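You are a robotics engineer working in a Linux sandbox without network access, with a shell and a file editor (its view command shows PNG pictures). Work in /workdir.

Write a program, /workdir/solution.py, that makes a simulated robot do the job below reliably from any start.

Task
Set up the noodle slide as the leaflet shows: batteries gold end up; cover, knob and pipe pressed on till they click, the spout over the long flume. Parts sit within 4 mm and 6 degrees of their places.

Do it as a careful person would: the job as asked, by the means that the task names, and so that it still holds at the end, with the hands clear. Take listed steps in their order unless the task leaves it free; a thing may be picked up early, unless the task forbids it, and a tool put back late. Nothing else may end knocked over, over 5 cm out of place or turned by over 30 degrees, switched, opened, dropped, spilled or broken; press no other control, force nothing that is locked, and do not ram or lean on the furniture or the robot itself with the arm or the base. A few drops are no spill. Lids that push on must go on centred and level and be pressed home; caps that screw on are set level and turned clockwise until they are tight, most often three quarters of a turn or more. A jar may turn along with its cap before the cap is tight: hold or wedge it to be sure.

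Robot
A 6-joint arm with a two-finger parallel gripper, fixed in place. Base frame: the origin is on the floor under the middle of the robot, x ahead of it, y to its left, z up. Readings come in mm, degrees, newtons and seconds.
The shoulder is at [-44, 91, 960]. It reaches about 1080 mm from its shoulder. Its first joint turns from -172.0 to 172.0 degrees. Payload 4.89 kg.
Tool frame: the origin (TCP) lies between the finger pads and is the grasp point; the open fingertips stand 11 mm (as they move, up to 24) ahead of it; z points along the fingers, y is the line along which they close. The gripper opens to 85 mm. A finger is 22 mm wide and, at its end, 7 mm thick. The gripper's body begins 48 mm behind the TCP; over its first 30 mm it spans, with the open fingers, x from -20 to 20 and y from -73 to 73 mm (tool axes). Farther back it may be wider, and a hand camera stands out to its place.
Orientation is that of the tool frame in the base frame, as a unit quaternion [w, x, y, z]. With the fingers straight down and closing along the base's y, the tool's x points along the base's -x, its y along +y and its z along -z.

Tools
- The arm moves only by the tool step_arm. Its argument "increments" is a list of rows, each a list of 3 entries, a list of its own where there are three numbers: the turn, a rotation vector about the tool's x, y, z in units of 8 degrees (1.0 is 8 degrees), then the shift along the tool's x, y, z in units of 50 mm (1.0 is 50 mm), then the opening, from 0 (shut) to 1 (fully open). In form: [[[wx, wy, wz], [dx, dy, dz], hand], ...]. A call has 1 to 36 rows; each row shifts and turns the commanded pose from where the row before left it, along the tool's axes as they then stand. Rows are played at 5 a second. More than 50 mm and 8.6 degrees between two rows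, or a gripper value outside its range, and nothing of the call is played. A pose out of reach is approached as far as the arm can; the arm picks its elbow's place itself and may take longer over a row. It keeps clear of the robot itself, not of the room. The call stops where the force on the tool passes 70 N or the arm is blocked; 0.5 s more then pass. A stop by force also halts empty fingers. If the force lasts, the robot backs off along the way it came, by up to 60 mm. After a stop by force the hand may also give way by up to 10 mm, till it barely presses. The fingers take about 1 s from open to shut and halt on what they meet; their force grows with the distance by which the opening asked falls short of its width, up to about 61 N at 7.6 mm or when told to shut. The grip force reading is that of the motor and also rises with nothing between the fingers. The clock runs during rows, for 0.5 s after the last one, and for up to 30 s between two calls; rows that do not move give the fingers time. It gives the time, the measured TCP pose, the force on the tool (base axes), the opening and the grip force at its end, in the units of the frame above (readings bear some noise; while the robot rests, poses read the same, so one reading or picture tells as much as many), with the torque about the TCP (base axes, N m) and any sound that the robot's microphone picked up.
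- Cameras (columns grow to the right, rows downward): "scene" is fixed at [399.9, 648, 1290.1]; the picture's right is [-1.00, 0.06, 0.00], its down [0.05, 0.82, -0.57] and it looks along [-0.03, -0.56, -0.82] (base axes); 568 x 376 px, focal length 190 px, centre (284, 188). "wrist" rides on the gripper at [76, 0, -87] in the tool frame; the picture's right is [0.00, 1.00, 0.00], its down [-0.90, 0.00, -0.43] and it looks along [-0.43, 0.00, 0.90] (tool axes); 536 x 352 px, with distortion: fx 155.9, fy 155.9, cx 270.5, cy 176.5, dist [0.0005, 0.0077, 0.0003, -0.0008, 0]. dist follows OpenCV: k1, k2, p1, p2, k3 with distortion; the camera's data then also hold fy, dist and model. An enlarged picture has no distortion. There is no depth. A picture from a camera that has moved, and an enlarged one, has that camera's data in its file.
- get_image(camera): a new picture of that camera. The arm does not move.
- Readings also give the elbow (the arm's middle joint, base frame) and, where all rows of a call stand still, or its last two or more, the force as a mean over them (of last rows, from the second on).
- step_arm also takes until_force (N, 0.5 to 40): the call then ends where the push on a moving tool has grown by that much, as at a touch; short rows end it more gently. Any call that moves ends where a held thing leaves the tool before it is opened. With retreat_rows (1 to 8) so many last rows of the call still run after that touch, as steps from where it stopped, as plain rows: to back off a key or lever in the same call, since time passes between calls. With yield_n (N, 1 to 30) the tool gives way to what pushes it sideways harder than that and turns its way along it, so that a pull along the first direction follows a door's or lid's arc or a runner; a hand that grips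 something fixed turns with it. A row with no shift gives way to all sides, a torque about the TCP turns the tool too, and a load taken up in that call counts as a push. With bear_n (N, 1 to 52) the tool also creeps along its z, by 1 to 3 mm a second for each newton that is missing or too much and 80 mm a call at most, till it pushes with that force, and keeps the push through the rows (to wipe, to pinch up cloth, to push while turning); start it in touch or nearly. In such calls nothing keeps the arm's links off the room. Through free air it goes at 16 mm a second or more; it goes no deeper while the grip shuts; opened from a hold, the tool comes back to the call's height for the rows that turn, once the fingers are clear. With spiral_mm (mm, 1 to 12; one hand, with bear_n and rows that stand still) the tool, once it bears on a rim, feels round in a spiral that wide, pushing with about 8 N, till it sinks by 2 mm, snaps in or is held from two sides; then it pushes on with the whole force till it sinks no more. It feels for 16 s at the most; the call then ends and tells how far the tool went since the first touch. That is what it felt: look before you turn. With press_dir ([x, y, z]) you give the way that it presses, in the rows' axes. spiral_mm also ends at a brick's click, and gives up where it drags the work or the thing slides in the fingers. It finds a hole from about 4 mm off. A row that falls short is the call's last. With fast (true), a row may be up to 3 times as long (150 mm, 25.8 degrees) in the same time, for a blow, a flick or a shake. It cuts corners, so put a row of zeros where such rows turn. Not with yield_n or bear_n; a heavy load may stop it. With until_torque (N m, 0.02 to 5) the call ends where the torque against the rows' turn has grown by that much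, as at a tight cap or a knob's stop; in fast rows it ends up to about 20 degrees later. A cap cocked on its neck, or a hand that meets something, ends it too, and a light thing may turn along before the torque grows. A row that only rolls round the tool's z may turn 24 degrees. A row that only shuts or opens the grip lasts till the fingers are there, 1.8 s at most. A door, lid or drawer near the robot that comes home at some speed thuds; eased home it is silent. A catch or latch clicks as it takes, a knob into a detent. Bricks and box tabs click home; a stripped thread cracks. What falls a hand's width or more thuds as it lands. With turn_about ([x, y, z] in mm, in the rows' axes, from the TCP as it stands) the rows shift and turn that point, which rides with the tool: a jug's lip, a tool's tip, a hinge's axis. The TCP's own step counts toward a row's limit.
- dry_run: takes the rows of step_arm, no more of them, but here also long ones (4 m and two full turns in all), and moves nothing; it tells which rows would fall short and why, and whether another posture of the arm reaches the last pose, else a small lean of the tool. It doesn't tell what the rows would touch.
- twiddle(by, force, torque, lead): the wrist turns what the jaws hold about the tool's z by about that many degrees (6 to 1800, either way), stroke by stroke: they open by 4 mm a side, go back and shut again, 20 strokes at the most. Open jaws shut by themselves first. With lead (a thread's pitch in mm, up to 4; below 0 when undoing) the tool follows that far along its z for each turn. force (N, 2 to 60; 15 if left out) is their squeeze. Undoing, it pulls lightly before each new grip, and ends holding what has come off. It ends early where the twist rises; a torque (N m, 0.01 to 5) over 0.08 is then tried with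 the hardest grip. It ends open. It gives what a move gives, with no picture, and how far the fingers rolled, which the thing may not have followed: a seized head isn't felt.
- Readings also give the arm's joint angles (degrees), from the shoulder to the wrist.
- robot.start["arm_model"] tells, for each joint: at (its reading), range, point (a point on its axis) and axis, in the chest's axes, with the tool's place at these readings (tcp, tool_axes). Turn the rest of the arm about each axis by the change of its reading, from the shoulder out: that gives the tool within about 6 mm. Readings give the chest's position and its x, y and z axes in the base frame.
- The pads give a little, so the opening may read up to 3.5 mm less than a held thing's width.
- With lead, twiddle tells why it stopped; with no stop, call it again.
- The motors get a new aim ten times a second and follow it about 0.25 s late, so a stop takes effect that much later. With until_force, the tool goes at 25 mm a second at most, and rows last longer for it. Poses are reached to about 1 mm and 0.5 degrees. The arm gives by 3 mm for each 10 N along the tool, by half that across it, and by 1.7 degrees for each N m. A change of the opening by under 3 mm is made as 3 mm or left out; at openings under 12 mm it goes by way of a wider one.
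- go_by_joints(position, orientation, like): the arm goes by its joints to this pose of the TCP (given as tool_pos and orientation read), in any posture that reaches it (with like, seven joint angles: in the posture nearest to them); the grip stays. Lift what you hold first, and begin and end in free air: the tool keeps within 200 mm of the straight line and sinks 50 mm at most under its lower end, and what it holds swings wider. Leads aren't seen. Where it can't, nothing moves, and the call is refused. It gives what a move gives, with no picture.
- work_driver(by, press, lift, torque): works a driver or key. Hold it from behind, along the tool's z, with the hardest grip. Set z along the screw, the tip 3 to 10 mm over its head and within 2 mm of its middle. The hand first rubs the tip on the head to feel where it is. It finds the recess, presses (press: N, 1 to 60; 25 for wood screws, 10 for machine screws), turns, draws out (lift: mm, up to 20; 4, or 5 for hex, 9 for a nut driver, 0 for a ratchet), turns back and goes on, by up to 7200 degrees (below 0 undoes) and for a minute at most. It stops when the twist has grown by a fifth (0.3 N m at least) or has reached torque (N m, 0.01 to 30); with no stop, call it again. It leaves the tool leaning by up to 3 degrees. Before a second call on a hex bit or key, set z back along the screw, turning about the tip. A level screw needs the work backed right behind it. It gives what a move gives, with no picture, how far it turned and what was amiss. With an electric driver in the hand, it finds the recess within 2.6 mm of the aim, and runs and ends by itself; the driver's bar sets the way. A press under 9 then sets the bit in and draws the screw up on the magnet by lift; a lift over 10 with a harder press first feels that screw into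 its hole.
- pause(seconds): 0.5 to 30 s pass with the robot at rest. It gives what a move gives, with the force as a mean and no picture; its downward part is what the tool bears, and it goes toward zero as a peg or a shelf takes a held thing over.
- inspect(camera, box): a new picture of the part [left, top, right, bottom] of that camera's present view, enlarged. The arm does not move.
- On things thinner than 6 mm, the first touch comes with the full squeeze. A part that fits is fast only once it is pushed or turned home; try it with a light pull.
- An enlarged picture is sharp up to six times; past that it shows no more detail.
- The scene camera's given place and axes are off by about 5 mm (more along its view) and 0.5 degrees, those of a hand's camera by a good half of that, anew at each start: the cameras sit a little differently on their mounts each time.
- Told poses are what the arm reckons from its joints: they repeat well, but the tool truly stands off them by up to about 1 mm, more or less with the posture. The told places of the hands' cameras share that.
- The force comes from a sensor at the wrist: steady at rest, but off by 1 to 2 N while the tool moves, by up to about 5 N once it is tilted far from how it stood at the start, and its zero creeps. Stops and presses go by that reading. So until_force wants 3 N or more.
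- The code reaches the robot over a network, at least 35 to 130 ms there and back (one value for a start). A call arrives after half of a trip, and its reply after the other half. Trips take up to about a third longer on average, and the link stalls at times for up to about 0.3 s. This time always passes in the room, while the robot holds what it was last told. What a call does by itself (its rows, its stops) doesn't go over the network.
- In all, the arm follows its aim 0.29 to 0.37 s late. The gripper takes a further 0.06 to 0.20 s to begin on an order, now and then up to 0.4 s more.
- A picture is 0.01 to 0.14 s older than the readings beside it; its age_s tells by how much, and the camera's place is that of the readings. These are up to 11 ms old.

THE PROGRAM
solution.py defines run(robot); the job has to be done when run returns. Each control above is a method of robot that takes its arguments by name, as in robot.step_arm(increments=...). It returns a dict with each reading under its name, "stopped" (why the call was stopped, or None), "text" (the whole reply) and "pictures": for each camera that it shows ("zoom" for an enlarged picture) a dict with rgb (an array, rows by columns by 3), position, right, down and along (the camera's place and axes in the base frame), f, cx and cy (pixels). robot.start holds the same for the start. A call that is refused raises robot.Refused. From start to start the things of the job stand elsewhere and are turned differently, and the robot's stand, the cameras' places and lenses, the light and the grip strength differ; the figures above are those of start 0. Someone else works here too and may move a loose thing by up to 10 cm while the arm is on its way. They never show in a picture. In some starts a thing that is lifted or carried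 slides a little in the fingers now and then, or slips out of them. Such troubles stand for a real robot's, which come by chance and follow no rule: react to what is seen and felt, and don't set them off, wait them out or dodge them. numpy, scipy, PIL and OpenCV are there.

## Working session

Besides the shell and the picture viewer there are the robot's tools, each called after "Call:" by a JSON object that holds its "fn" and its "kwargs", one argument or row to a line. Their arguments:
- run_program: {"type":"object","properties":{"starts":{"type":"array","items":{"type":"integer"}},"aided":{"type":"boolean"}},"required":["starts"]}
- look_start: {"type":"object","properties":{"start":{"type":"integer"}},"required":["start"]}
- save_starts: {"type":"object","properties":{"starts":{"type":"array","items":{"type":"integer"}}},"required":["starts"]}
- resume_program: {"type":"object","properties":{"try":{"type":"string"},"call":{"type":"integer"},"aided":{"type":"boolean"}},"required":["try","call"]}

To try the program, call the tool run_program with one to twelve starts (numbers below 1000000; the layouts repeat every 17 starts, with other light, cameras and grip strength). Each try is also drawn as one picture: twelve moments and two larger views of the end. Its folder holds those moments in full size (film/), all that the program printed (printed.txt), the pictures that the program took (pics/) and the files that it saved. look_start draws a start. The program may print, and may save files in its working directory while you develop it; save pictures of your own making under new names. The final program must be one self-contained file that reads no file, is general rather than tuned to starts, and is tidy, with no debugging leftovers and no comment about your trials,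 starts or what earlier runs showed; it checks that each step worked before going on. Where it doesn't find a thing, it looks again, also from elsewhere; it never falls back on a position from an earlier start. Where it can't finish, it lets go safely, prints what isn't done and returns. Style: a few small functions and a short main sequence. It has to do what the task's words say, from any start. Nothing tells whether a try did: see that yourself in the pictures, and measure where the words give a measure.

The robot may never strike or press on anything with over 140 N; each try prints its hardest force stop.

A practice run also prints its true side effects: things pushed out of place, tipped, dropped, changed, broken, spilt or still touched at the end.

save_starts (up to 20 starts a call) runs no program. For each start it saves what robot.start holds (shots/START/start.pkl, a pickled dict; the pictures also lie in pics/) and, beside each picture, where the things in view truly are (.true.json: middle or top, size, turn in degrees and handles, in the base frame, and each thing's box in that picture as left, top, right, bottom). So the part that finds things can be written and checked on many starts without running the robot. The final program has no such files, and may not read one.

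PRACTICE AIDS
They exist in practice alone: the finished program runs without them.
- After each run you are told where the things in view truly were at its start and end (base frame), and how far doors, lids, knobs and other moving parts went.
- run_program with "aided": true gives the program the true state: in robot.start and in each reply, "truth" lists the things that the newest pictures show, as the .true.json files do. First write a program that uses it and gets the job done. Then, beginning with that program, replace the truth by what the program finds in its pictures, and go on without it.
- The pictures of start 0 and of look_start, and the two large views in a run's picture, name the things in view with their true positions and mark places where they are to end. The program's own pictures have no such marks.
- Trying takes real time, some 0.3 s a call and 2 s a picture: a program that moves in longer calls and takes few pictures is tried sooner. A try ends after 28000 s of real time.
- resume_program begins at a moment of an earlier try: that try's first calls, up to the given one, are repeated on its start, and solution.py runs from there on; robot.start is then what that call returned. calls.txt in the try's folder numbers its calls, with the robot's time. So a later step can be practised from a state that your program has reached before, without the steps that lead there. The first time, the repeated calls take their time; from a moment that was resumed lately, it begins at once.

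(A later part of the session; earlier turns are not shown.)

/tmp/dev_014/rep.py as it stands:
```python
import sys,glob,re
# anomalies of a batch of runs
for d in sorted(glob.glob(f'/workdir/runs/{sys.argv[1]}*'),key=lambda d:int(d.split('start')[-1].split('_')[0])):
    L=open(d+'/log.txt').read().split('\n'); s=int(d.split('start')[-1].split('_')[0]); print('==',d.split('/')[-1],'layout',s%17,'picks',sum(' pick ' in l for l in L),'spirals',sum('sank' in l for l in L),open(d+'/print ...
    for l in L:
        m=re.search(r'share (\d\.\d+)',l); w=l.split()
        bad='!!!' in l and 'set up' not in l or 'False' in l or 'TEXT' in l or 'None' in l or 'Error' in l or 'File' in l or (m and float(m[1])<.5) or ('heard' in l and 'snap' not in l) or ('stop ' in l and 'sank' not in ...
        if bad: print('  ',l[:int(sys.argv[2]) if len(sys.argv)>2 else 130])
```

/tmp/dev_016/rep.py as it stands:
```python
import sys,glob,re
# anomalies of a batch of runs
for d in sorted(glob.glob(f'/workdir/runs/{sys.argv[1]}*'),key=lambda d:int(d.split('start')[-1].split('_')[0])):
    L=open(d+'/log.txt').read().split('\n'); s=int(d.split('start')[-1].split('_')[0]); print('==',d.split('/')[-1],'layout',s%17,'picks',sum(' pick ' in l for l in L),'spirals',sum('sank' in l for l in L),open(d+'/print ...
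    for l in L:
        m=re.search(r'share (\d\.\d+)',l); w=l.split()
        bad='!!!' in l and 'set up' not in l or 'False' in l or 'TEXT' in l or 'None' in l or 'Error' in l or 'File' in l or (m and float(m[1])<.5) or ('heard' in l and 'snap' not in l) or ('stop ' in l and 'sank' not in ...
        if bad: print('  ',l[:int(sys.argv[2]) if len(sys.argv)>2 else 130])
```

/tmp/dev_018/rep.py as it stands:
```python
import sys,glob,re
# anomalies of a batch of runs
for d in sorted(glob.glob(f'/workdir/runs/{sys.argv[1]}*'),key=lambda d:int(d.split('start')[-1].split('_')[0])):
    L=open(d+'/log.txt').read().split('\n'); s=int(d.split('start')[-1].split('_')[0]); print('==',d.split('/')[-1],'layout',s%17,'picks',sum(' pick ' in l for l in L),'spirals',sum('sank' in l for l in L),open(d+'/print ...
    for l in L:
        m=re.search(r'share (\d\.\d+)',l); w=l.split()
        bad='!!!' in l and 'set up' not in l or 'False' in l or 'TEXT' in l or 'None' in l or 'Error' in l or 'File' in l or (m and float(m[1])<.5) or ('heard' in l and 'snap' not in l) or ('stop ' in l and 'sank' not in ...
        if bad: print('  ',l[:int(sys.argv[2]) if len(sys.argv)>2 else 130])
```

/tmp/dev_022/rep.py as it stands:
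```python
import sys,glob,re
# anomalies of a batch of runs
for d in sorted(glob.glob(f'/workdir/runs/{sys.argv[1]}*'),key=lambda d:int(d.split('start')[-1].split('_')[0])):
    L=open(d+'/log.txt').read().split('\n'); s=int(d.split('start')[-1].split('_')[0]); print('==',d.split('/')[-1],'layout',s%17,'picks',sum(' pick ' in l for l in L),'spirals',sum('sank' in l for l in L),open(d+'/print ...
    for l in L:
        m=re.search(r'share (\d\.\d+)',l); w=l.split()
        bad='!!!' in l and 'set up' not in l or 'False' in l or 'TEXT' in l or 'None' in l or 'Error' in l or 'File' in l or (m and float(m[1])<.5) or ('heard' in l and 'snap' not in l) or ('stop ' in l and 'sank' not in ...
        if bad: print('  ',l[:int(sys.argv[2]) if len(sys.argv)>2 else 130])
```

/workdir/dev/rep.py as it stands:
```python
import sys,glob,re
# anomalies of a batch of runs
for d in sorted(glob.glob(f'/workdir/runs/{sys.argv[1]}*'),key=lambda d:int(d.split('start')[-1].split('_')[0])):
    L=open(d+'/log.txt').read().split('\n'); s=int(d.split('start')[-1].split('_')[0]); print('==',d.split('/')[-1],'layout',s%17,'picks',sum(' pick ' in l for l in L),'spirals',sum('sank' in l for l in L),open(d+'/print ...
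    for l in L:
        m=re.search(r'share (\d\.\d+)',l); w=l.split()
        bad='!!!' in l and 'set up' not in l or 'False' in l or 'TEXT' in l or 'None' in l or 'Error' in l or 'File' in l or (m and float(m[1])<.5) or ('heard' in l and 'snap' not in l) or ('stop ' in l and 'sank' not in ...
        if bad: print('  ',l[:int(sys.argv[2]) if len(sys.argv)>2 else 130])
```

Call:
{"fn": "run_program", "kwargs": {
  "starts": [93,1002,1023,1066,1132,1049,1111,1001,1073,1126,1077,1114]
}}

```text
start 93: the program ran to its end; ended at 1200 s after 522 calls; force stops 0; side effects: none; picture: runs/031_start93/film.png
truly, at the start (base frame, mm): noodle slide base middle [585.0, 300.0, 776.0], turned -90.0 degrees; pump battery middle [441.0, 96.0, 767.0], turned -104.0 degrees; dipping cup middle [705.0, 62.0, 765.0], turned -90.0 degrees; tall pillar middle [713.0, 522.0, 800.0], turned -90.0 degrees; short pillar middle [440.0, 391.0, 771.0], turned 58.0 degrees; pump battery middle [544.0, 72.0, 767.0], turned 150.0 degrees; dipping cup middle [615.0, 62.0, 765.0], turned -90.0 degrees; tall pillar middle [651.0, 522.0, 800.0], turned -90.0 degrees; short pillar middle [428.0, 264.0, 771.0], turned 73.0 degrees; noodle basin middle [677.0, -65.0, 766.0], turned -90.0 degrees; noodle strainer middle [540.0, -68.0, 760.0], turned -90.0 degrees; short flume middle [572.0, 618.0, 770.0], turned -180.0 degrees; long flume middle [539.0, 717.0, 772.0], turned -168.0 degrees; battery cover middle [401.0, 187.0, 749.0], turned -89.0 degrees; flow knob middle [453.0, -50.0, 751.0], turned -90.0 degrees; spout pipe middle [460.0, 540.0, 817.0], turned 90.0 degrees
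truly, at the end (base frame, mm): noodle slide base middle [585.0, 300.0, 776.0], turned -90.0 degrees; dipping cup middle [514.0, 169.0, 781.0], turned -48.0 degrees; tall pillar middle [660.0, 255.0, 816.0], turned -108.0 degrees; short pillar middle [647.0, 192.0, 787.0], turned 55.0 degrees; dipping cup middle [514.0, 240.0, 781.0], turned -54.0 degrees; tall pillar middle [660.0, 361.0, 816.0], turned -107.0 degrees; short pillar middle [606.0, 254.0, 787.0], turned 65.0 degrees; noodle basin middle [541.0, 340.0, 782.0], turned -50.0 degrees; noodle strainer middle [541.0, 340.0, 802.0], turned -42.0 degrees; short flume middle [620.0, 233.0, 834.0], turned 124.0 degrees; long flume middle [660.0, 295.0, 893.0], turned -90.0 degrees; battery cover middle [611.0, 434.0, 811.0], turned -90.0 degrees; flow knob middle [585.0, 160.0, 767.0], turned -63.0 degrees; spout pipe middle [664.0, 428.0, 873.0], turned -87.0 degrees; pastry board middle [585.0, 300.0, 736.0], turned -90.0 degrees
1200 The noodle slide is set up.
cpu 257, 184 pictures

start 1002: the program ran to its end; ended at 1194 s after 540 calls; force stops 0; side effects: none; picture: runs/031_start1002/film.png
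truly, at the start (base frame, mm): noodle slide base middle [631.0, 256.0, 776.0], turned -90.0 degrees; pump battery middle [470.0, 206.0, 767.0], turned -15.0 degrees; dipping cup middle [752.0, 19.0, 765.0], turned -90.0 degrees; tall pillar middle [757.0, 479.0, 800.0], turned -90.0 degrees; short pillar middle [633.0, 478.0, 771.0], turned -90.0 degrees; pump battery middle [508.0, -30.0, 767.0], turned -90.0 degrees; dipping cup middle [662.0, 18.0, 765.0], turned -90.0 degrees; tall pillar middle [695.0, 478.0, 800.0], turned -90.0 degrees; short pillar middle [584.0, 456.0, 771.0], turned 137.0 degrees; noodle basin middle [725.0, -108.0, 766.0], turned -90.0 degrees; noodle strainer middle [588.0, -112.0, 760.0], turned -90.0 degrees; short flume middle [650.0, 575.0, 770.0], turned 170.0 degrees; long flume middle [654.0, 700.0, 769.0], turned -25.0 degrees; battery cover middle [580.0, 16.0, 755.0], turned -90.0 degrees; flow knob middle [481.0, 98.0, 751.0], turned 118.0 degrees; spout pipe middle [504.0, 495.0, 817.0], turned 90.0 degrees
truly, at the end (base frame, mm): noodle slide base middle [631.0, 256.0, 776.0], turned -90.0 degrees; dipping cup middle [560.0, 124.0, 781.0], turned -120.0 degrees; tall pillar middle [707.0, 211.0, 816.0], turned -103.0 degrees; short pillar middle [694.0, 148.0, 787.0], turned -60.0 degrees; dipping cup middle [560.0, 196.0, 781.0], turned -35.0 degrees; tall pillar middle [706.0, 316.0, 816.0], turned -97.0 degrees; short pillar middle [652.0, 210.0, 787.0], turned 128.0 degrees; noodle basin middle [585.0, 295.0, 782.0], turned -49.0 degrees; noodle strainer middle [587.0, 295.0, 802.0], turned -39.0 degrees; short flume middle [666.0, 190.0, 834.0], turned 124.0 degrees; long flume middle [707.0, 251.0, 893.0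], turned -90.0 degrees; battery cover middle [656.0, 390.0, 811.0], turned -90.0 degrees; flow knob middle [632.0, 116.0, 767.0], turned 109.0 degrees; spout pipe middle [709.0, 384.0, 873.0], turned -87.0 degrees; pastry board middle [631.0, 256.0, 736.0], turned -90.0 degrees
1194 The noodle slide is set up.
cpu 256, 184 pictures

start 1023: the program ran to its end; ended at 1290 s after 576 calls; force stops 0; side effects: none; picture: runs/031_start1023/film.png
truly, at the start (base frame, mm): noodle slide base middle [531.0, 197.0, 776.0], turned -90.0 degrees; pump battery middle [407.0, -29.0, 767.0], turned -90.0 degrees; dipping cup middle [634.0, -24.0, 765.0], turned -97.0 degrees; tall pillar middle [658.0, 420.0, 800.0], turned -90.0 degrees; short pillar middle [465.0, 402.0, 771.0], turned 156.0 degrees; pump battery middle [383.0, 32.0, 767.0], turned 62.0 degrees; dipping cup middle [562.0, -41.0, 765.0], turned -90.0 degrees; tall pillar middle [596.0, 419.0, 800.0], turned -90.0 degrees; short pillar middle [392.0, 115.0, 771.0], turned 34.0 degrees; noodle basin middle [686.0, -159.0, 766.0], turned -163.0 degrees; noodle strainer middle [488.0, -171.0, 760.0], turned -90.0 degrees; short flume middle [517.0, 515.0, 770.0], turned -180.0 degrees; long flume middle [476.0, 633.0, 769.0], turned -23.0 degrees; battery cover middle [480.0, -43.0, 755.0], turned -90.0 degrees; flow knob middle [377.0, -134.0, 751.0], turned -152.0 degrees; spout pipe middle [362.0, 195.0, 751.0], turned 155.0 degrees
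truly, at the end (base frame, mm): noodle slide base middle [531.0, 197.0, 776.0], turned -90.0 degrees; dipping cup middle [461.0, 65.0, 781.0], turned -122.0 degrees; tall pillar middle [606.0, 153.0, 816.0], turned -107.0 degrees; short pillar middle [594.0, 89.0, 787.0], turned 124.0 degrees; dipping cup middle [460.0, 136.0, 781.0], turned -41.0 degrees; tall pillar middle [606.0, 258.0, 816.0], turned -112.0 degrees; short pillar middle [552.0, 151.0, 787.0], turned 40.0 degrees; noodle basin middle [485.0, 238.0, 782.0], turned -124.0 degrees; noodle strainer middle [487.0, 236.0, 802.0], turned -52.0 degrees; short flume middle [566.0, 130.0, 834.0], turned 124.0 degrees; long flume middle [607.0, 192.0, 893.0], turned -90.0 degrees; battery cover middle [557.0, 331.0, 811.0], turned -90.0 degrees; flow knob middle [532.0, 57.0, 767.0], turned -117.0 degrees; spout pipe middle [609.0, 325.0, 873.0], turned -90.0 degrees; pastry board middle [531.0, 197.0, 736.0], turned -90.0 degrees
 459 basin: the arm stopped in row 6: the held thing left the tool; the commanded pose is now the measured one
 560 strainer: the strainer has moved
 572 strainer: the strainer isn't where it was
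1290 The noodle slide is set up.
cpu 275, 203 pictures

start 1066: the program ran to its end; ended at 1201 s after 544 calls; force stops 0; side effects: none; picture: runs/031_start1066/film.png
truly, at the start (base frame, mm): noodle slide base middle [530.0, 151.0, 776.0], turned -90.0 degrees; pump battery middle [405.0, -74.0, 767.0], turned -90.0 degrees; dipping cup middle [650.0, -87.0, 765.0], turned -90.0 degrees; tall pillar middle [658.0, 373.0, 800.0], turned -90.0 degrees; short pillar middle [381.0, 283.0, 771.0], turned -123.0 degrees; pump battery middle [405.0, -134.0, 767.0], turned -90.0 degrees; dipping cup middle [554.0, -77.0, 765.0], turned 120.0 degrees; tall pillar middle [596.0, 373.0, 800.0], turned -90.0 degrees; short pillar middle [515.0, 386.0, 771.0], turned -79.0 degrees; noodle basin middle [623.0, -214.0, 766.0], turned -90.0 degrees; noodle strainer middle [486.0, -217.0, 760.0], turned -90.0 degrees; short flume middle [614.0, 450.0, 770.0], turned -169.0 degrees; long flume middle [527.0, 546.0, 772.0], turned -180.0 degrees; battery cover middle [478.0, -89.0, 755.0], turned -90.0 degrees; flow knob middle [379.0, -178.0, 751.0], turned -5.0 degrees; spout pipe middle [446.0, 338.0, 755.0], turned -95.0 degrees
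truly, at the end (base frame, mm): noodle slide base middle [530.0, 151.0, 776.0], turned -90.0 degrees; dipping cup middle [459.0, 19.0, 781.0], turned -121.0 degrees; tall pillar middle [605.0, 106.0, 816.0], turned -116.0 degrees; short pillar middle [551.0, 105.0, 787.0], turned -147.0 degrees; dipping cup middle [459.0, 91.0, 781.0], turned -172.0 degrees; tall pillar middle [605.0, 211.0, 816.0], turned -103.0 degrees; short pillar middle [593.0, 42.0, 787.0], turned 159.0 degrees; noodle basin middle [485.0, 190.0, 782.0], turned -49.0 degrees; noodle strainer middle [486.0, 190.0, 802.0], turned -32.0 degrees; short flume middle [564.0, 84.0, 834.0], turned 124.0 degrees; long flume middle [605.0, 145.0, 893.0], turned -90.0 degrees; battery cover middle [556.0, 285.0, 811.0], turned -90.0 degrees; flow knob middle [530.0, 11.0, 767.0], turned 34.0 degrees; spout pipe middle [608.0, 278.0, 873.0], turned -90.0 degrees; pastry board middle [530.0, 151.0, 736.0], turned -90.0 degrees
1201 The noodle slide is set up.
cpu 262, 189 pictures

start 1132: the program ran to its end; ended at 1230 s after 542 calls; force stops 0; side effects: none; picture: runs/031_start1132/film.png
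truly, at the start (base frame, mm): noodle slide base middle [535.0, 200.0, 776.0], turned -90.0 degrees; pump battery middle [433.0, -17.0, 767.0], turned -8.0 degrees; dipping cup middle [655.0, -38.0, 765.0], turned -90.0 degrees; tall pillar middle [663.0, 422.0, 800.0], turned -90.0 degrees; short pillar middle [383.0, 422.0, 771.0], turned 95.0 degrees; pump battery middle [387.0, 29.0, 767.0], turned 104.0 degrees; dipping cup middle [565.0, -38.0, 765.0], turned -90.0 degrees; tall pillar middle [601.0, 422.0, 800.0], turned -90.0 degrees; short pillar middle [420.0, 412.0, 771.0], turned 91.0 degrees; noodle basin middle [656.0, -161.0, 766.0], turned -83.0 degrees; noodle strainer middle [490.0, -168.0, 760.0], turned -90.0 degrees; short flume middle [584.0, 483.0, 770.0], turned 5.0 degrees; long flume middle [569.0, 662.0, 766.0], turned 41.0 degrees; battery cover middle [483.0, -40.0, 755.0], turned -90.0 degrees; flow knob middle [403.0, -150.0, 751.0], turned -90.0 degrees; spout pipe middle [351.0, 296.0, 760.0], turned -2.0 degrees
truly, at the end (base frame, mm): noodle slide base middle [535.0, 200.0, 776.0], turned -90.0 degrees; dipping cup middle [464.0, 69.0, 781.0], turned -126.0 degrees; tall pillar middle [610.0, 155.0, 816.0], turned -114.0 degrees; short pillar middle [556.0, 154.0, 787.0], turned 76.0 degrees; dipping cup middle [464.0, 140.0, 781.0], turned -36.0 degrees; tall pillar middle [610.0, 260.0, 816.0], turned -108.0 degrees; short pillar middle [597.0, 92.0, 787.0], turned 58.0 degrees; noodle basin middle [490.0, 239.0, 782.0], turned -38.0 degrees; noodle strainer middle [491.0, 239.0, 802.0], turned -40.0 degrees; short flume middle [569.0, 133.0, 834.0], turned 124.0 degrees; long flume middle [610.0, 193.0, 893.0], turned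 -90.0 degrees; battery cover middle [561.0, 334.0, 811.0], turned -91.0 degrees; flow knob middle [535.0, 60.0, 767.0], turned -63.0 degrees; spout pipe middle [613.0, 327.0, 873.0], turned -90.0 degrees; pastry board middle [535.0, 200.0, 736.0], turned -90.0 degrees
1230 The noodle slide is set up.
cpu 262, 189 pictures

start 1049: the program ran to its end; ended at 1190 s after 446 calls; force stops 0; side effects: none; picture: runs/031_start1049/film.png
truly, at the start (base frame, mm): noodle slide base middle [530.0, 151.0, 776.0], turned -90.0 degrees; pump battery middle [405.0, -74.0, 767.0], turned -90.0 degrees; dipping cup middle [650.0, -87.0, 765.0], turned -90.0 degrees; tall pillar middle [658.0, 373.0, 800.0], turned -90.0 degrees; short pillar middle [381.0, 283.0, 771.0], turned -123.0 degrees; pump battery middle [405.0, -134.0, 767.0], turned -90.0 degrees; dipping cup middle [554.0, -77.0, 765.0], turned 120.0 degrees; tall pillar middle [596.0, 373.0, 800.0], turned -90.0 degrees; short pillar middle [515.0, 386.0, 771.0], turned -79.0 degrees; noodle basin middle [623.0, -214.0, 766.0], turned -90.0 degrees; noodle strainer middle [486.0, -217.0, 760.0], turned -90.0 degrees; short flume middle [614.0, 450.0, 770.0], turned -169.0 degrees; long flume middle [527.0, 546.0, 772.0], turned -180.0 degrees; battery cover middle [478.0, -89.0, 755.0], turned -90.0 degrees; flow knob middle [379.0, -178.0, 751.0], turned -5.0 degrees; spout pipe middle [446.0, 338.0, 755.0], turned -95.0 degrees
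truly, at the end (base frame, mm): noodle slide base middle [530.0, 151.0, 776.0], turned -90.0 degrees; tall pillar middle [658.0, 373.0, 800.0], turned -90.0 degrees; dipping cup middle [554.0, -77.0, 765.0], turned 120.0 degrees; tall pillar middle [596.0, 373.0, 800.0], turned -90.0 degrees; short pillar middle [516.0, 386.0, 771.0], turned -79.0 degrees; noodle basin middle [485.0, 190.0, 782.0], turned -49.0 degrees; noodle strainer middle [486.0, 190.0, 802.0], turned -31.0 degrees; short flume middle [614.0, 450.0, 770.0], turned -169.0 degrees; long flume middle [527.0, 546.0, 772.0], turned -180.0 degrees; battery cover middle [556.0, 285.0, 811.0], turned -90.0 degrees; spout pipe middle [446.0, 338.0, 755.0], turned -95.0 degrees; pastry board middle [530.0, 151.0, 736.0], turned -90.0 degrees; noodle slide leaflet middle [815.0, 150.0, 863.0], turned -90.0 degrees
 456 basin: the cup isn't where it was
 488 basin: the cup isn't where it was
 519 basin: the cup isn't where it was
 741 short pillar: the short pillar has moved
 768 short pillar: the short pillar has moved
 794 short pillar: the short pillar has moved
 823 short pillar: the short pillar has moved
 849 short pillar: the short pillar has moved
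 878 short pillar: the short pillar has moved
 906 short pillar: the short pillar has moved
 935 short pillar: the short pillar has moved
 963 short pillar: the short pillar has moved
 992 short pillar: the short pillar has moved
1020 short pillar: the short pillar has moved
1049 short pillar: the short pillar has moved
1077 short pillar: the short pillar has moved
1105 short pillar: the short pillar has moved
1133 short pillar: the short pillar has moved
1162 short pillar: the short pillar has moved
1190 short pillar: the short pillar has moved
1190 Stopped, as the short pillar couldn't be put in its place. Not done: short pillar, tall pillar, tall pillar, short flume, long flume, pipe, cup, cup.
cpu 289, 182 pictures

start 1111: the program ran to its end; ended at 1351 s after 586 calls; force stops 0; side effects: none; picture: runs/031_start1111/film.png
truly, at the start (base frame, mm): noodle slide base middle [585.0, 100.0, 776.0], turned -90.0 degrees; pump battery middle [437.0, 139.0, 767.0], turned -48.0 degrees; dipping cup middle [792.0, -193.0, 753.0], turned 80.0 degrees; tall pillar middle [713.0, 322.0, 800.0], turned -90.0 degrees; short pillar middle [598.0, 339.0, 771.0], turned -132.0 degrees; pump battery middle [426.0, -165.0, 767.0], turned 84.0 degrees; dipping cup middle [615.0, -138.0, 765.0], turned -90.0 degrees; tall pillar middle [651.0, 322.0, 800.0], turned -90.0 degrees; short pillar middle [446.0, 275.0, 771.0], turned 112.0 degrees; noodle basin middle [677.0, -265.0, 766.0], turned -90.0 degrees; noodle strainer middle [540.0, -268.0, 760.0], turned -90.0 degrees; short flume middle [572.0, 418.0, 770.0], turned -180.0 degrees; long flume middle [543.0, 501.0, 772.0], turned 4.0 degrees; battery cover middle [536.0, -169.0, 755.0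], turned 9.0 degrees; flow knob middle [435.0, -257.0, 751.0], turned 93.0 degrees; spout pipe middle [444.0, 394.0, 755.0], turned -25.0 degrees
truly, at the end (base frame, mm): noodle slide base middle [585.0, 100.0, 776.0], turned -90.0 degrees; dipping cup middle [514.0, -32.0, 781.0], turned 86.0 degrees; tall pillar middle [660.0, 55.0, 816.0], turned -118.0 degrees; short pillar middle [647.0, -8.0, 787.0], turned -144.0 degrees; dipping cup middle [514.0, 41.0, 781.0], turned -27.0 degrees; tall pillar middle [660.0, 160.0, 816.0], turned -113.0 degrees; short pillar middle [606.0, 54.0, 787.0], turned 85.0 degrees; noodle basin middle [541.0, 139.0, 782.0], turned -48.0 degrees; noodle strainer middle [541.0, 140.0, 802.0], turned -40.0 degrees; short flume middle [619.0, 34.0, 834.0], turned 124.0 degrees; long flume middle [660.0, 93.0, 893.0], turned -90.0 degrees; battery cover middle [612.0, 234.0, 811.0], turned 90.0 degrees; flow knob middle [585.0, -40.0, 767.0], turned 123.0 degrees; spout pipe middle [663.0, 227.0, 873.0], turned -92.0 degrees; pastry board middle [585.0, 100.0, 736.0], turned -90.0 degrees
 228 battery: the battery doesn't go down into its place
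 270 battery: the battery doesn't go down into its place
1350 The noodle slide is set up.
cpu 272, 198 pictures

start 1001: the program ran to its end; ended at 1195 s after 541 calls; force stops 0; side effects: none; picture: runs/031_start1001/film.png
truly, at the start (base frame, mm): noodle slide base middle [585.0, 150.0, 776.0], turned -90.0 degrees; pump battery middle [443.0, -58.0, 767.0], turned -28.0 degrees; dipping cup middle [705.0, -88.0, 765.0], turned -90.0 degrees; tall pillar middle [713.0, 372.0, 800.0], turned -90.0 degrees; short pillar middle [445.0, 377.0, 771.0], turned 134.0 degrees; pump battery middle [435.0, 2.0, 767.0], turned 76.0 degrees; dipping cup middle [556.0, -92.0, 765.0], turned -45.0 degrees; tall pillar middle [651.0, 372.0, 800.0], turned -90.0 degrees; short pillar middle [527.0, 372.0, 771.0], turned -90.0 degrees; noodle basin middle [677.0, -215.0, 766.0], turned -90.0 degrees; noodle strainer middle [540.0, -218.0, 760.0], turned -90.0 degrees; short flume middle [517.0, 474.0, 770.0], turned 174.0 degrees; long flume middle [583.0, 545.0, 772.0], turned 180.0 degrees; battery cover middle [405.0, 145.0, 750.0], turned -89.0 degrees; flow knob middle [434.0, -179.0, 751.0], turned -91.0 degrees; spout pipe middle [404.0, 298.0, 750.0], turned 141.0 degrees
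truly, at the end (base frame, mm): noodle slide base middle [585.0, 150.0, 776.0], turned -90.0 degrees; dipping cup middle [514.0, 18.0, 781.0], turned -107.0 degrees; tall pillar middle [660.0, 105.0, 816.0], turned -118.0 degrees; short pillar middle [606.0, 104.0, 787.0], turned 64.0 degrees; dipping cup middle [514.0, 90.0, 782.0], turned 18.0 degrees; tall pillar middle [660.0, 210.0, 816.0], turned -101.0 degrees; short pillar middle [648.0, 42.0, 787.0], turned -126.0 degrees; noodle basin middle [540.0, 189.0, 782.0], turned -51.0 degrees; noodle strainer middle [540.0, 190.0, 802.0], turned -39.0 degrees; short flume middle [620.0, 84.0, 834.0], turned 124.0 degrees; long flume middle [659.0, 144.0, 893.0], turned -90.0 degrees; battery cover middle [611.0, 284.0, 811.0], turned -90.0 degrees; flow knob middle [585.0, 10.0, 767.0], turned -61.0 degrees; spout pipe middle [663.0, 277.0, 873.0], turned -90.0 degrees; pastry board middle [585.0, 150.0, 736.0], turned -90.0 degrees; noodle slide leaflet middle [868.0, 168.0, 863.0], turned -90.0 degrees
1194 The noodle slide is set up.
cpu 254, 189 pictures

start 1073: the program ran to its end; ended at 1304 s after 569 calls; force stops 0; side effects: none; picture: runs/031_start1073/film.png
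truly, at the start (base frame, mm): noodle slide base middle [635.0, 200.0, 776.0], turned -90.0 degrees; pump battery middle [499.0, -56.0, 767.0], turned 152.0 degrees; dipping cup middle [841.0, -91.0, 753.0], turned 113.0 degrees; tall pillar middle [763.0, 422.0, 800.0], turned -90.0 degrees; short pillar middle [639.0, 422.0, 771.0], turned -90.0 degrees; pump battery middle [474.0, 80.0, 767.0], turned 100.0 degrees; dipping cup middle [656.0, -34.0, 765.0], turned 56.0 degrees; tall pillar middle [701.0, 422.0, 800.0], turned -90.0 degrees; short pillar middle [602.0, 421.0, 771.0], turned 94.0 degrees; noodle basin middle [727.0, -165.0, 766.0], turned -90.0 degrees; noodle strainer middle [506.0, -172.0, 760.0], turned -40.0 degrees; short flume middle [622.0, 518.0, 770.0], turned -180.0 degrees; long flume middle [633.0, 595.0, 772.0], turned -180.0 degrees; battery cover middle [583.0, -40.0, 755.0], turned -90.0 degrees; flow knob middle [496.0, 128.0, 751.0], turned -173.0 degrees; spout pipe middle [491.0, 339.0, 750.0], turned -53.0 degrees
truly, at the end (base frame, mm): noodle slide base middle [635.0, 200.0, 776.0], turned -90.0 degrees; dipping cup middle [563.0, 69.0, 781.0], turned 107.0 degrees; tall pillar middle [710.0, 155.0, 816.0], turned -109.0 degrees; short pillar middle [697.0, 92.0, 787.0], turned -64.0 degrees; dipping cup middle [564.0, 140.0, 781.0], turned 115.0 degrees; tall pillar middle [710.0, 260.0, 816.0], turned -108.0 degrees; short pillar middle [656.0, 155.0, 787.0], turned 81.0 degrees; noodle basin middle [590.0, 242.0, 782.0], turned -41.0 degrees; noodle strainer middle [590.0, 240.0, 802.0], turned 4.0 degrees; short flume middle [670.0, 134.0, 834.0], turned 124.0 degrees; long flume middle [710.0, 193.0, 893.0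], turned -90.0 degrees; battery cover middle [661.0, 334.0, 811.0], turned -90.0 degrees; flow knob middle [635.0, 60.0, 767.0], turned -179.0 degrees; spout pipe middle [713.0, 328.0, 873.0], turned -89.0 degrees; pastry board middle [635.0, 200.0, 736.0], turned -90.0 degrees
 120 battery: the knob isn't where it was
 218 battery: the battery has moved
 230 battery: the battery isn't where it was
1304 The noodle slide is set up.
cpu 277, 202 pictures

start 1126: the program ran to its end; ended at 1284 s after 560 calls; force stops 0; side effects: none; picture: runs/031_start1126/film.png
truly, at the start (base frame, mm): noodle slide base middle [585.0, 300.0, 776.0], turned -90.0 degrees; pump battery middle [441.0, 124.0, 767.0], turned 160.0 degrees; dipping cup middle [699.0, 44.0, 765.0], turned 75.0 degrees; tall pillar middle [713.0, 522.0, 800.0], turned -90.0 degrees; short pillar middle [551.0, 522.0, 771.0], turned -61.0 degrees; pump battery middle [484.0, 90.0, 767.0], turned -88.0 degrees; dipping cup middle [604.0, 55.0, 765.0], turned -29.0 degrees; tall pillar middle [651.0, 522.0, 800.0], turned -90.0 degrees; short pillar middle [428.0, 516.0, 771.0], turned 87.0 degrees; noodle basin middle [677.0, -65.0, 766.0], turned -90.0 degrees; noodle strainer middle [540.0, -68.0, 760.0], turned -90.0 degrees; short flume middle [655.0, 597.0, 770.0], turned 12.0 degrees; long flume middle [543.0, 725.0, 772.0], turned 166.0 degrees; battery cover middle [533.0, 60.0, 755.0], turned -90.0 degrees; flow knob middle [470.0, 46.0, 751.0], turned -165.0 degrees; spout pipe middle [418.0, 337.0, 751.0], turned -2.0 degrees
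truly, at the end (base frame, mm): noodle slide base middle [585.0, 300.0, 776.0], turned -90.0 degrees; dipping cup middle [514.0, 168.0, 781.0], turned 121.0 degrees; tall pillar middle [660.0, 255.0, 816.0], turned -113.0 degrees; short pillar middle [648.0, 192.0, 787.0], turned -83.0 degrees; dipping cup middle [514.0, 240.0, 781.0], turned 20.0 degrees; tall pillar middle [660.0, 360.0, 816.0], turned -107.0 degrees; short pillar middle [606.0, 254.0, 787.0], turned 48.0 degrees; noodle basin middle [541.0, 339.0, 782.0], turned -52.0 degrees; noodle strainer middle [541.0, 339.0, 802.0], turned -53.0 degrees; short flume middle [620.0, 233.0, 834.0], turned 124.0 degrees; long flume middle [660.0, 294.0, 893.0], turned -90.0 degrees; battery cover middle [611.0, 434.0, 811.0], turned -90.0 degrees; flow knob middle [585.0, 160.0, 767.0], turned -150.0 degrees; spout pipe middle [663.0, 427.0, 873.0], turned -91.0 degrees; pastry board middle [585.0, 300.0, 736.0], turned -90.0 degrees
 511 strainer: the strainer has moved
 524 strainer: the strainer isn't where it was
1284 The noodle slide is set up.
cpu 277, 196 pictures

start 1077: the program ran to its end; ended at 1328 s after 579 calls; force stops 0; side effects: none; picture: runs/031_start1077/film.png
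truly, at the start (base frame, mm): noodle slide base middle [585.0, 100.0, 776.0], turned -90.0 degrees; pump battery middle [437.0, 139.0, 767.0], turned -48.0 degrees; dipping cup middle [792.0, -193.0, 753.0], turned 79.0 degrees; tall pillar middle [713.0, 322.0, 800.0], turned -90.0 degrees; short pillar middle [598.0, 339.0, 771.0], turned -132.0 degrees; pump battery middle [426.0, -165.0, 767.0], turned 84.0 degrees; dipping cup middle [615.0, -138.0, 765.0], turned -90.0 degrees; tall pillar middle [651.0, 322.0, 800.0], turned -90.0 degrees; short pillar middle [446.0, 275.0, 771.0], turned 111.0 degrees; noodle basin middle [677.0, -265.0, 766.0], turned -90.0 degrees; noodle strainer middle [540.0, -268.0, 760.0], turned -90.0 degrees; short flume middle [572.0, 418.0, 770.0], turned 180.0 degrees; long flume middle [543.0, 501.0, 772.0], turned 4.0 degrees; battery cover middle [536.0, -169.0, 755.0], turned 9.0 degrees; flow knob middle [435.0, -257.0, 751.0], turned 93.0 degrees; spout pipe middle [444.0, 394.0, 755.0], turned -25.0 degrees
truly, at the end (base frame, mm): noodle slide base middle [585.0, 100.0, 776.0], turned -90.0 degrees; dipping cup middle [514.0, -32.0, 781.0], turned 53.0 degrees; tall pillar middle [660.0, 55.0, 816.0], turned -121.0 degrees; short pillar middle [647.0, -8.0, 787.0], turned -145.0 degrees; dipping cup middle [513.0, 40.0, 781.0], turned -26.0 degrees; tall pillar middle [660.0, 160.0, 816.0], turned -109.0 degrees; short pillar middle [606.0, 54.0, 787.0], turned 79.0 degrees; noodle basin middle [540.0, 140.0, 782.0], turned -46.0 degrees; noodle strainer middle [541.0, 139.0, 802.0], turned -46.0 degrees; short flume middle [620.0, 34.0, 834.0], turned 124.0 degrees; long flume middle [661.0, 94.0, 893.0], turned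 -90.0 degrees; battery cover middle [611.0, 234.0, 811.0], turned -90.0 degrees; flow knob middle [585.0, -40.0, 767.0], turned 129.0 degrees; spout pipe middle [663.0, 227.0, 873.0], turned -90.0 degrees; pastry board middle [585.0, 100.0, 736.0], turned -90.0 degrees
 137 battery: the battery has moved
 148 battery: the battery isn't where it was
1178 cup: the arm stopped in row 6: the held thing left the tool; the commanded pose is now the measured one
1327 The noodle slide is set up.
cpu 279, 203 pictures

start 1114: the program ran to its end; ended at 1287 s after 567 calls; force stops 0; side effects: none; picture: runs/031_start1114/film.png
truly, at the start (base frame, mm): noodle slide base middle [635.0, 250.0, 776.0], turned -90.0 degrees; pump battery middle [494.0, 95.0, 767.0], turned -16.0 degrees; dipping cup middle [755.0, 12.0, 765.0], turned -90.0 degrees; tall pillar middle [763.0, 472.0, 800.0], turned -90.0 degrees; short pillar middle [474.0, 223.0, 771.0], turned 169.0 degrees; pump battery middle [480.0, -32.0, 767.0], turned 180.0 degrees; dipping cup middle [665.0, 12.0, 765.0], turned -90.0 degrees; tall pillar middle [701.0, 472.0, 800.0], turned -90.0 degrees; short pillar middle [483.0, 418.0, 771.0], turned -148.0 degrees; noodle basin middle [727.0, -115.0, 766.0], turned -90.0 degrees; noodle strainer middle [590.0, -118.0, 760.0], turned -90.0 degrees; short flume middle [622.0, 568.0, 770.0], turned -180.0 degrees; long flume middle [633.0, 645.0, 772.0], turned -180.0 degrees; battery cover middle [583.0, 10.0, 755.0], turned -90.0 degrees; flow knob middle [472.0, -119.0, 751.0], turned -102.0 degrees; spout pipe middle [477.0, 483.0, 736.0], turned -26.0 degrees
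truly, at the end (base frame, mm): noodle slide base middle [635.0, 250.0, 776.0], turned -90.0 degrees; dipping cup middle [564.0, 119.0, 781.0], turned -123.0 degrees; tall pillar middle [710.0, 205.0, 816.0], turned -108.0 degrees; short pillar middle [656.0, 204.0, 787.0], turned 163.0 degrees; dipping cup middle [563.0, 191.0, 782.0], turned -44.0 degrees; tall pillar middle [710.0, 311.0, 816.0], turned -109.0 degrees; short pillar middle [697.0, 142.0, 787.0], turned -179.0 degrees; noodle basin middle [590.0, 290.0, 782.0], turned -53.0 degrees; noodle strainer middle [591.0, 290.0, 802.0], turned -41.0 degrees; short flume middle [670.0, 184.0, 834.0], turned 124.0 degrees; long flume middle [711.0, 244.0, 893.0], turned -90.0 degrees; battery cover middle [661.0, 384.0, 811.0], turned -91.0 degrees; flow knob middle [635.0, 110.0, 767.0], turned -68.0 degrees; spout pipe middle [713.0, 378.0, 873.0], turned -89.0 degrees; pastry board middle [635.0, 250.0, 736.0], turned -90.0 degrees
 455 basin: the arm stopped in row 5: the held thing left the tool; the commanded pose is now the measured one
 965 pipe: the pipe isn't where it was
1287 The noodle slide is set up.
cpu 271, 199 pictures
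```

```bash
cd /workdir; python3 dev/rep.py 031 200 | grep -v "short pillar has moved" | head -70; echo; grep -n "" runs/031_start1049/log.txt | sed -n '1,200p' | cut -c1-200 | grep -n -i "cup\|pillar" | head -50
```

```text
== 031_start93 layout 8 picks 15 spirals 2 cpu 257, 184 pictures
== 031_start1001 layout 15 picks 16 spirals 0 cpu 254, 189 pictures
== 031_start1002 layout 16 picks 15 spirals 2 cpu 256, 184 pictures
== 031_start1023 layout 3 picks 17 spirals 1 cpu 275, 203 pictures
    459 c207    stop stopped in row 6: the held thing left the tool; the commanded pose is now the measured one 
    459 c207 !!! basin: the arm stopped in row 6: the held thing left the tool; the commanded pose is now the measured one
    560 c251 !!! strainer: the strainer has moved
    572 c257 !!! strainer: the strainer isnt where it was
== 031_start1049 layout 12 picks 7 spirals 0 cpu 289, 182 pictures
    456 c202 !!! basin: the cup isnt where it was
    488 c214 !!! basin: the cup isnt where it was
    519 c226 !!! basin: the cup isnt where it was
    573 c245 measure_hold (True_, share 0.38, [-1.0, 0.5, -0.3], [0.3, 1.3, 0.1]) [1s v88]
   1190 c446 !!! Stopped, as the short pillar couldnt be put in its place. Not done: short pillar, tall pillar, tall pillar, short flume, long flume, pipe, cup, cup.
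== 031_start1066 layout 12 picks 16 spirals 3 cpu 262, 189 pictures
== 031_start1073 layout 2 picks 16 spirals 2 cpu 277, 202 pictures
    120 c43 !!! battery: the knob isnt where it was
    218 c83 !!! battery: the battery has moved
    230 c89 !!! battery: the battery isnt where it was
    576 c256 locate (strainer, share 0.44, [421.7, 0.0]) [5s v89]
   1243 c541 locate (cup, share 0.28, [321.4, 0.0]) [3s v188]
== 031_start1077 layout 6 picks 17 spirals 1 cpu 279, 203 pictures
    137 c46 !!! battery: the battery has moved
    148 c52 !!! battery: the battery isnt where it was
   1178 c510    stop stopped in row 6: the held thing left the tool; the commanded pose is now the measured one 
   1178 c510 !!! cup: the arm stopped in row 6: the held thing left the tool; the commanded pose is now the measured one
== 031_start1111 layout 6 picks 17 spirals 2 cpu 272, 198 pictures
    223 c79 lower (False_, 30, [-3.6, 5.8, 18.7], lean 1) [0s v34]
    228 c80 !!! battery: the battery doesnt go down into its place
    264 c88 lower (False_, 30, [-5.9, 6.5, 29.9], lean 6) [0s v36]
    270 c90 !!! battery: the battery doesnt go down into its place
   1055 c453 locate (pipe, share 0.18, [305.9, 94.8]) [7s v155]
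== 031_start1114 layout 9 picks 17 spirals 1 cpu 271, 199 pictures
    455 c201    stop stopped in row 5: the held thing left the tool; the commanded pose is now the measured one 
    455 c201 !!! basin: the arm stopped in row 5: the held thing left the tool; the commanded pose is now the measured one
    965 c427 !!! pipe: the pipe isnt where it was
== 031_start1126 layout 4 picks 16 spirals 1 cpu 277, 196 pictures
    467 c209 measure_hold (True_, share 0.49, [0.3, 1.0, -0.8], [0.2, 1.1, -0.0]) [1s v70]
    511 c230 !!! strainer: the strainer has moved
    524 c236 !!! strainer: the strainer isnt where it was
== 031_start1132 layout 10 picks 16 spirals 0 cpu 262, 189 pictures
    857 c381 locate (long flume, share 0.37, [463.9, 131.3]) [9s v136]

7:7:  80 c37 best_match (tall pillar, (0.8, [657.4, 373.1, 801.2], yaw -90.2 tilt 0.0)) [6s v18]
8:8:  80 c37 best_match (tall pillar, (0.76, [595.2, 373.2, 801.2], yaw -89.3 tilt 0.0)) [5s v18]
9:9:  80 c37 best_match (short pillar, (0.8, [515.3, 386.3, 772.7], yaw -87.5 tilt 0.0)) [5s v18]
10:10:  80 c37 best_match (short pillar, (0.74, [380.2, 283.9, 772.7], yaw -101.9 tilt 0.0)) [5s v18]
13:13:  80 c37 best_match (cup, (0.6, [650.4, -87.1, 766.3], yaw 11.0 tilt 0.0)) [5s v18]
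14:14:  80 c37 best_match (cup, (0.49, [554.2, -76.9, 766.3], yaw 13.8 tilt 0.0)) [7s v18]
64:64: 456 c202 !!! basin: the cup isnt where it was
65:65: 471 c208 best_match (cup, (0.51, [553.9, -76.9, 766.3], yaw -40.4 tilt 0.0)) [5s v72]
67:67: 488 c214 !!! basin: the cup isnt where it was
68:68: 504 c220 best_match (cup, (0.5, [554.1, -76.6, 766.3], yaw -8.2 tilt 0.0)) [4s v78]
70:70: 519 c226 !!! basin: the cup isnt where it was
71:71: 533 c232 best_match (cup, (0.51, [554.1, -76.9, 766.3], yaw -36.6 tilt 0.0)) [4s v84]
91:91: 672 c290 best_match (short pillar, (0.9, [380.1, 284.0, 772.7], yaw -90.0 tilt 0.0)) [3s v107]
92:92: 672 c290 locate (short pillar, share 0.89, [247.5, 0.0]) [4s v104]
93:93: 687 c295 pick (short pillar, share 0.81, lean 0 slant 0 roll 3 w 23.6) [1s v107]
99:99: 717 c310 locate (short pillar, share 0.96, [0.5, 0.1]) [1s v110]
100:100: 729 c316 best_match (short pillar, (0.87, [515.2, 386.1, 772.7], yaw -91.3 tilt 0.0)) [3s v117]
101:101: 729 c316 locate (short pillar, share 0.87, [352.0, 0.0]) [4s v114]
102:102: 741 c318 !!! short pillar: the short pillar has moved
103:103: 755 c324 best_match (short pillar, (0.78, [515.1, 386.0, 772.7], yaw -92.2 tilt 0.0)) [3s v121]
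104:104: 755 c324 locate (short pillar, share 0.78, [351.9, 0.0]) [4s v118]
105:105: 768 c326 !!! short pillar: the short pillar has moved
106:106: 782 c332 best_match (short pillar, (0.85, [515.2, 386.2, 772.7], yaw -90.4 tilt 0.0)) [3s v125]
107:107: 782 c332 locate (short pillar, share 0.84, [352.1, 0.0]) [4s v122]
108:108: 794 c334 !!! short pillar: the short pillar has moved
109:109: 809 c340 best_match (short pillar, (0.87, [515.0, 386.1, 772.7], yaw -89.4 tilt 0.0)) [4s v129]
110:110: 809 c340 locate (short pillar, share 0.87, [352.0, 0.0]) [5s v126]
111:111: 823 c342 !!! short pillar: the short pillar has moved
112:112: 836 c348 best_match (short pillar, (0.82, [515.3, 386.1, 772.7], yaw -86.1 tilt 0.0)) [4s v133]
113:113: 836 c348 locate (short pillar, share 0.81, [352.0, 0.0]) [4s v130]
114:114: 849 c350 !!! short pillar: the short pillar has moved
115:115: 864 c356 best_match (short pillar, (0.85, [515.0, 386.3, 772.7], yaw -82.1 tilt 0.0)) [5s v137]
116:116: 864 c356 locate (short pillar, share 0.83, [352.1, 0.0]) [5s v134]
117:117: 878 c358 !!! short pillar: the short pillar has moved
118:118: 892 c364 best_match (short pillar, (0.87, [515.2, 386.2, 772.7], yaw -84.1 tilt 0.0)) [4s v141]
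119:119: 892 c364 locate (short pillar, share 0.86, [352.0, 0.0]) [4s v138]
120:120: 906 c366 !!! short pillar: the short pillar has moved
121:121: 921 c372 best_match (short pillar, (0.78, [515.3, 386.0, 772.7], yaw -86.2 tilt 0.0)) [4s v145]
122:122: 921 c372 locate (short pillar, share 0.78, [351.8, 0.0]) [5s v142]
123:123: 935 c374 !!! short pillar: the short pillar has moved
124:124: 949 c380 best_match (short pillar, (0.84, [515.1, 386.2, 772.7], yaw -100.9 tilt 0.0)) [4s v149]
125:125: 949 c380 locate (short pillar, share 0.84, [352.0, 0.0]) [5s v146]
126:126: 963 c382 !!! short pillar: the short pillar has moved
127:127: 978 c388 best_match (short pillar, (0.86, [515.1, 386.2, 772.7], yaw -104.2 tilt 0.0)) [4s v153]
128:128: 978 c388 locate (short pillar, share 0.85, [352.1, 0.0]) [5s v150]
129:129: 992 c390 !!! short pillar: the short pillar has moved
130:130:1006 c396 best_match (short pillar, (0.81, [515.1, 386.2, 772.7], yaw -87.5 tilt 0.0)) [4s v157]
131:131:1006 c396 locate (short pillar, share 0.82, [352.0, 0.0]) [5s v154]
132:132:1020 c398 !!! short pillar: the short pillar has moved
133:133:1035 c404 best_match (short pillar, (0.83, [515.1, 386.2, 772.7], yaw -81.4 tilt 0.0)) [5s v161]
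```

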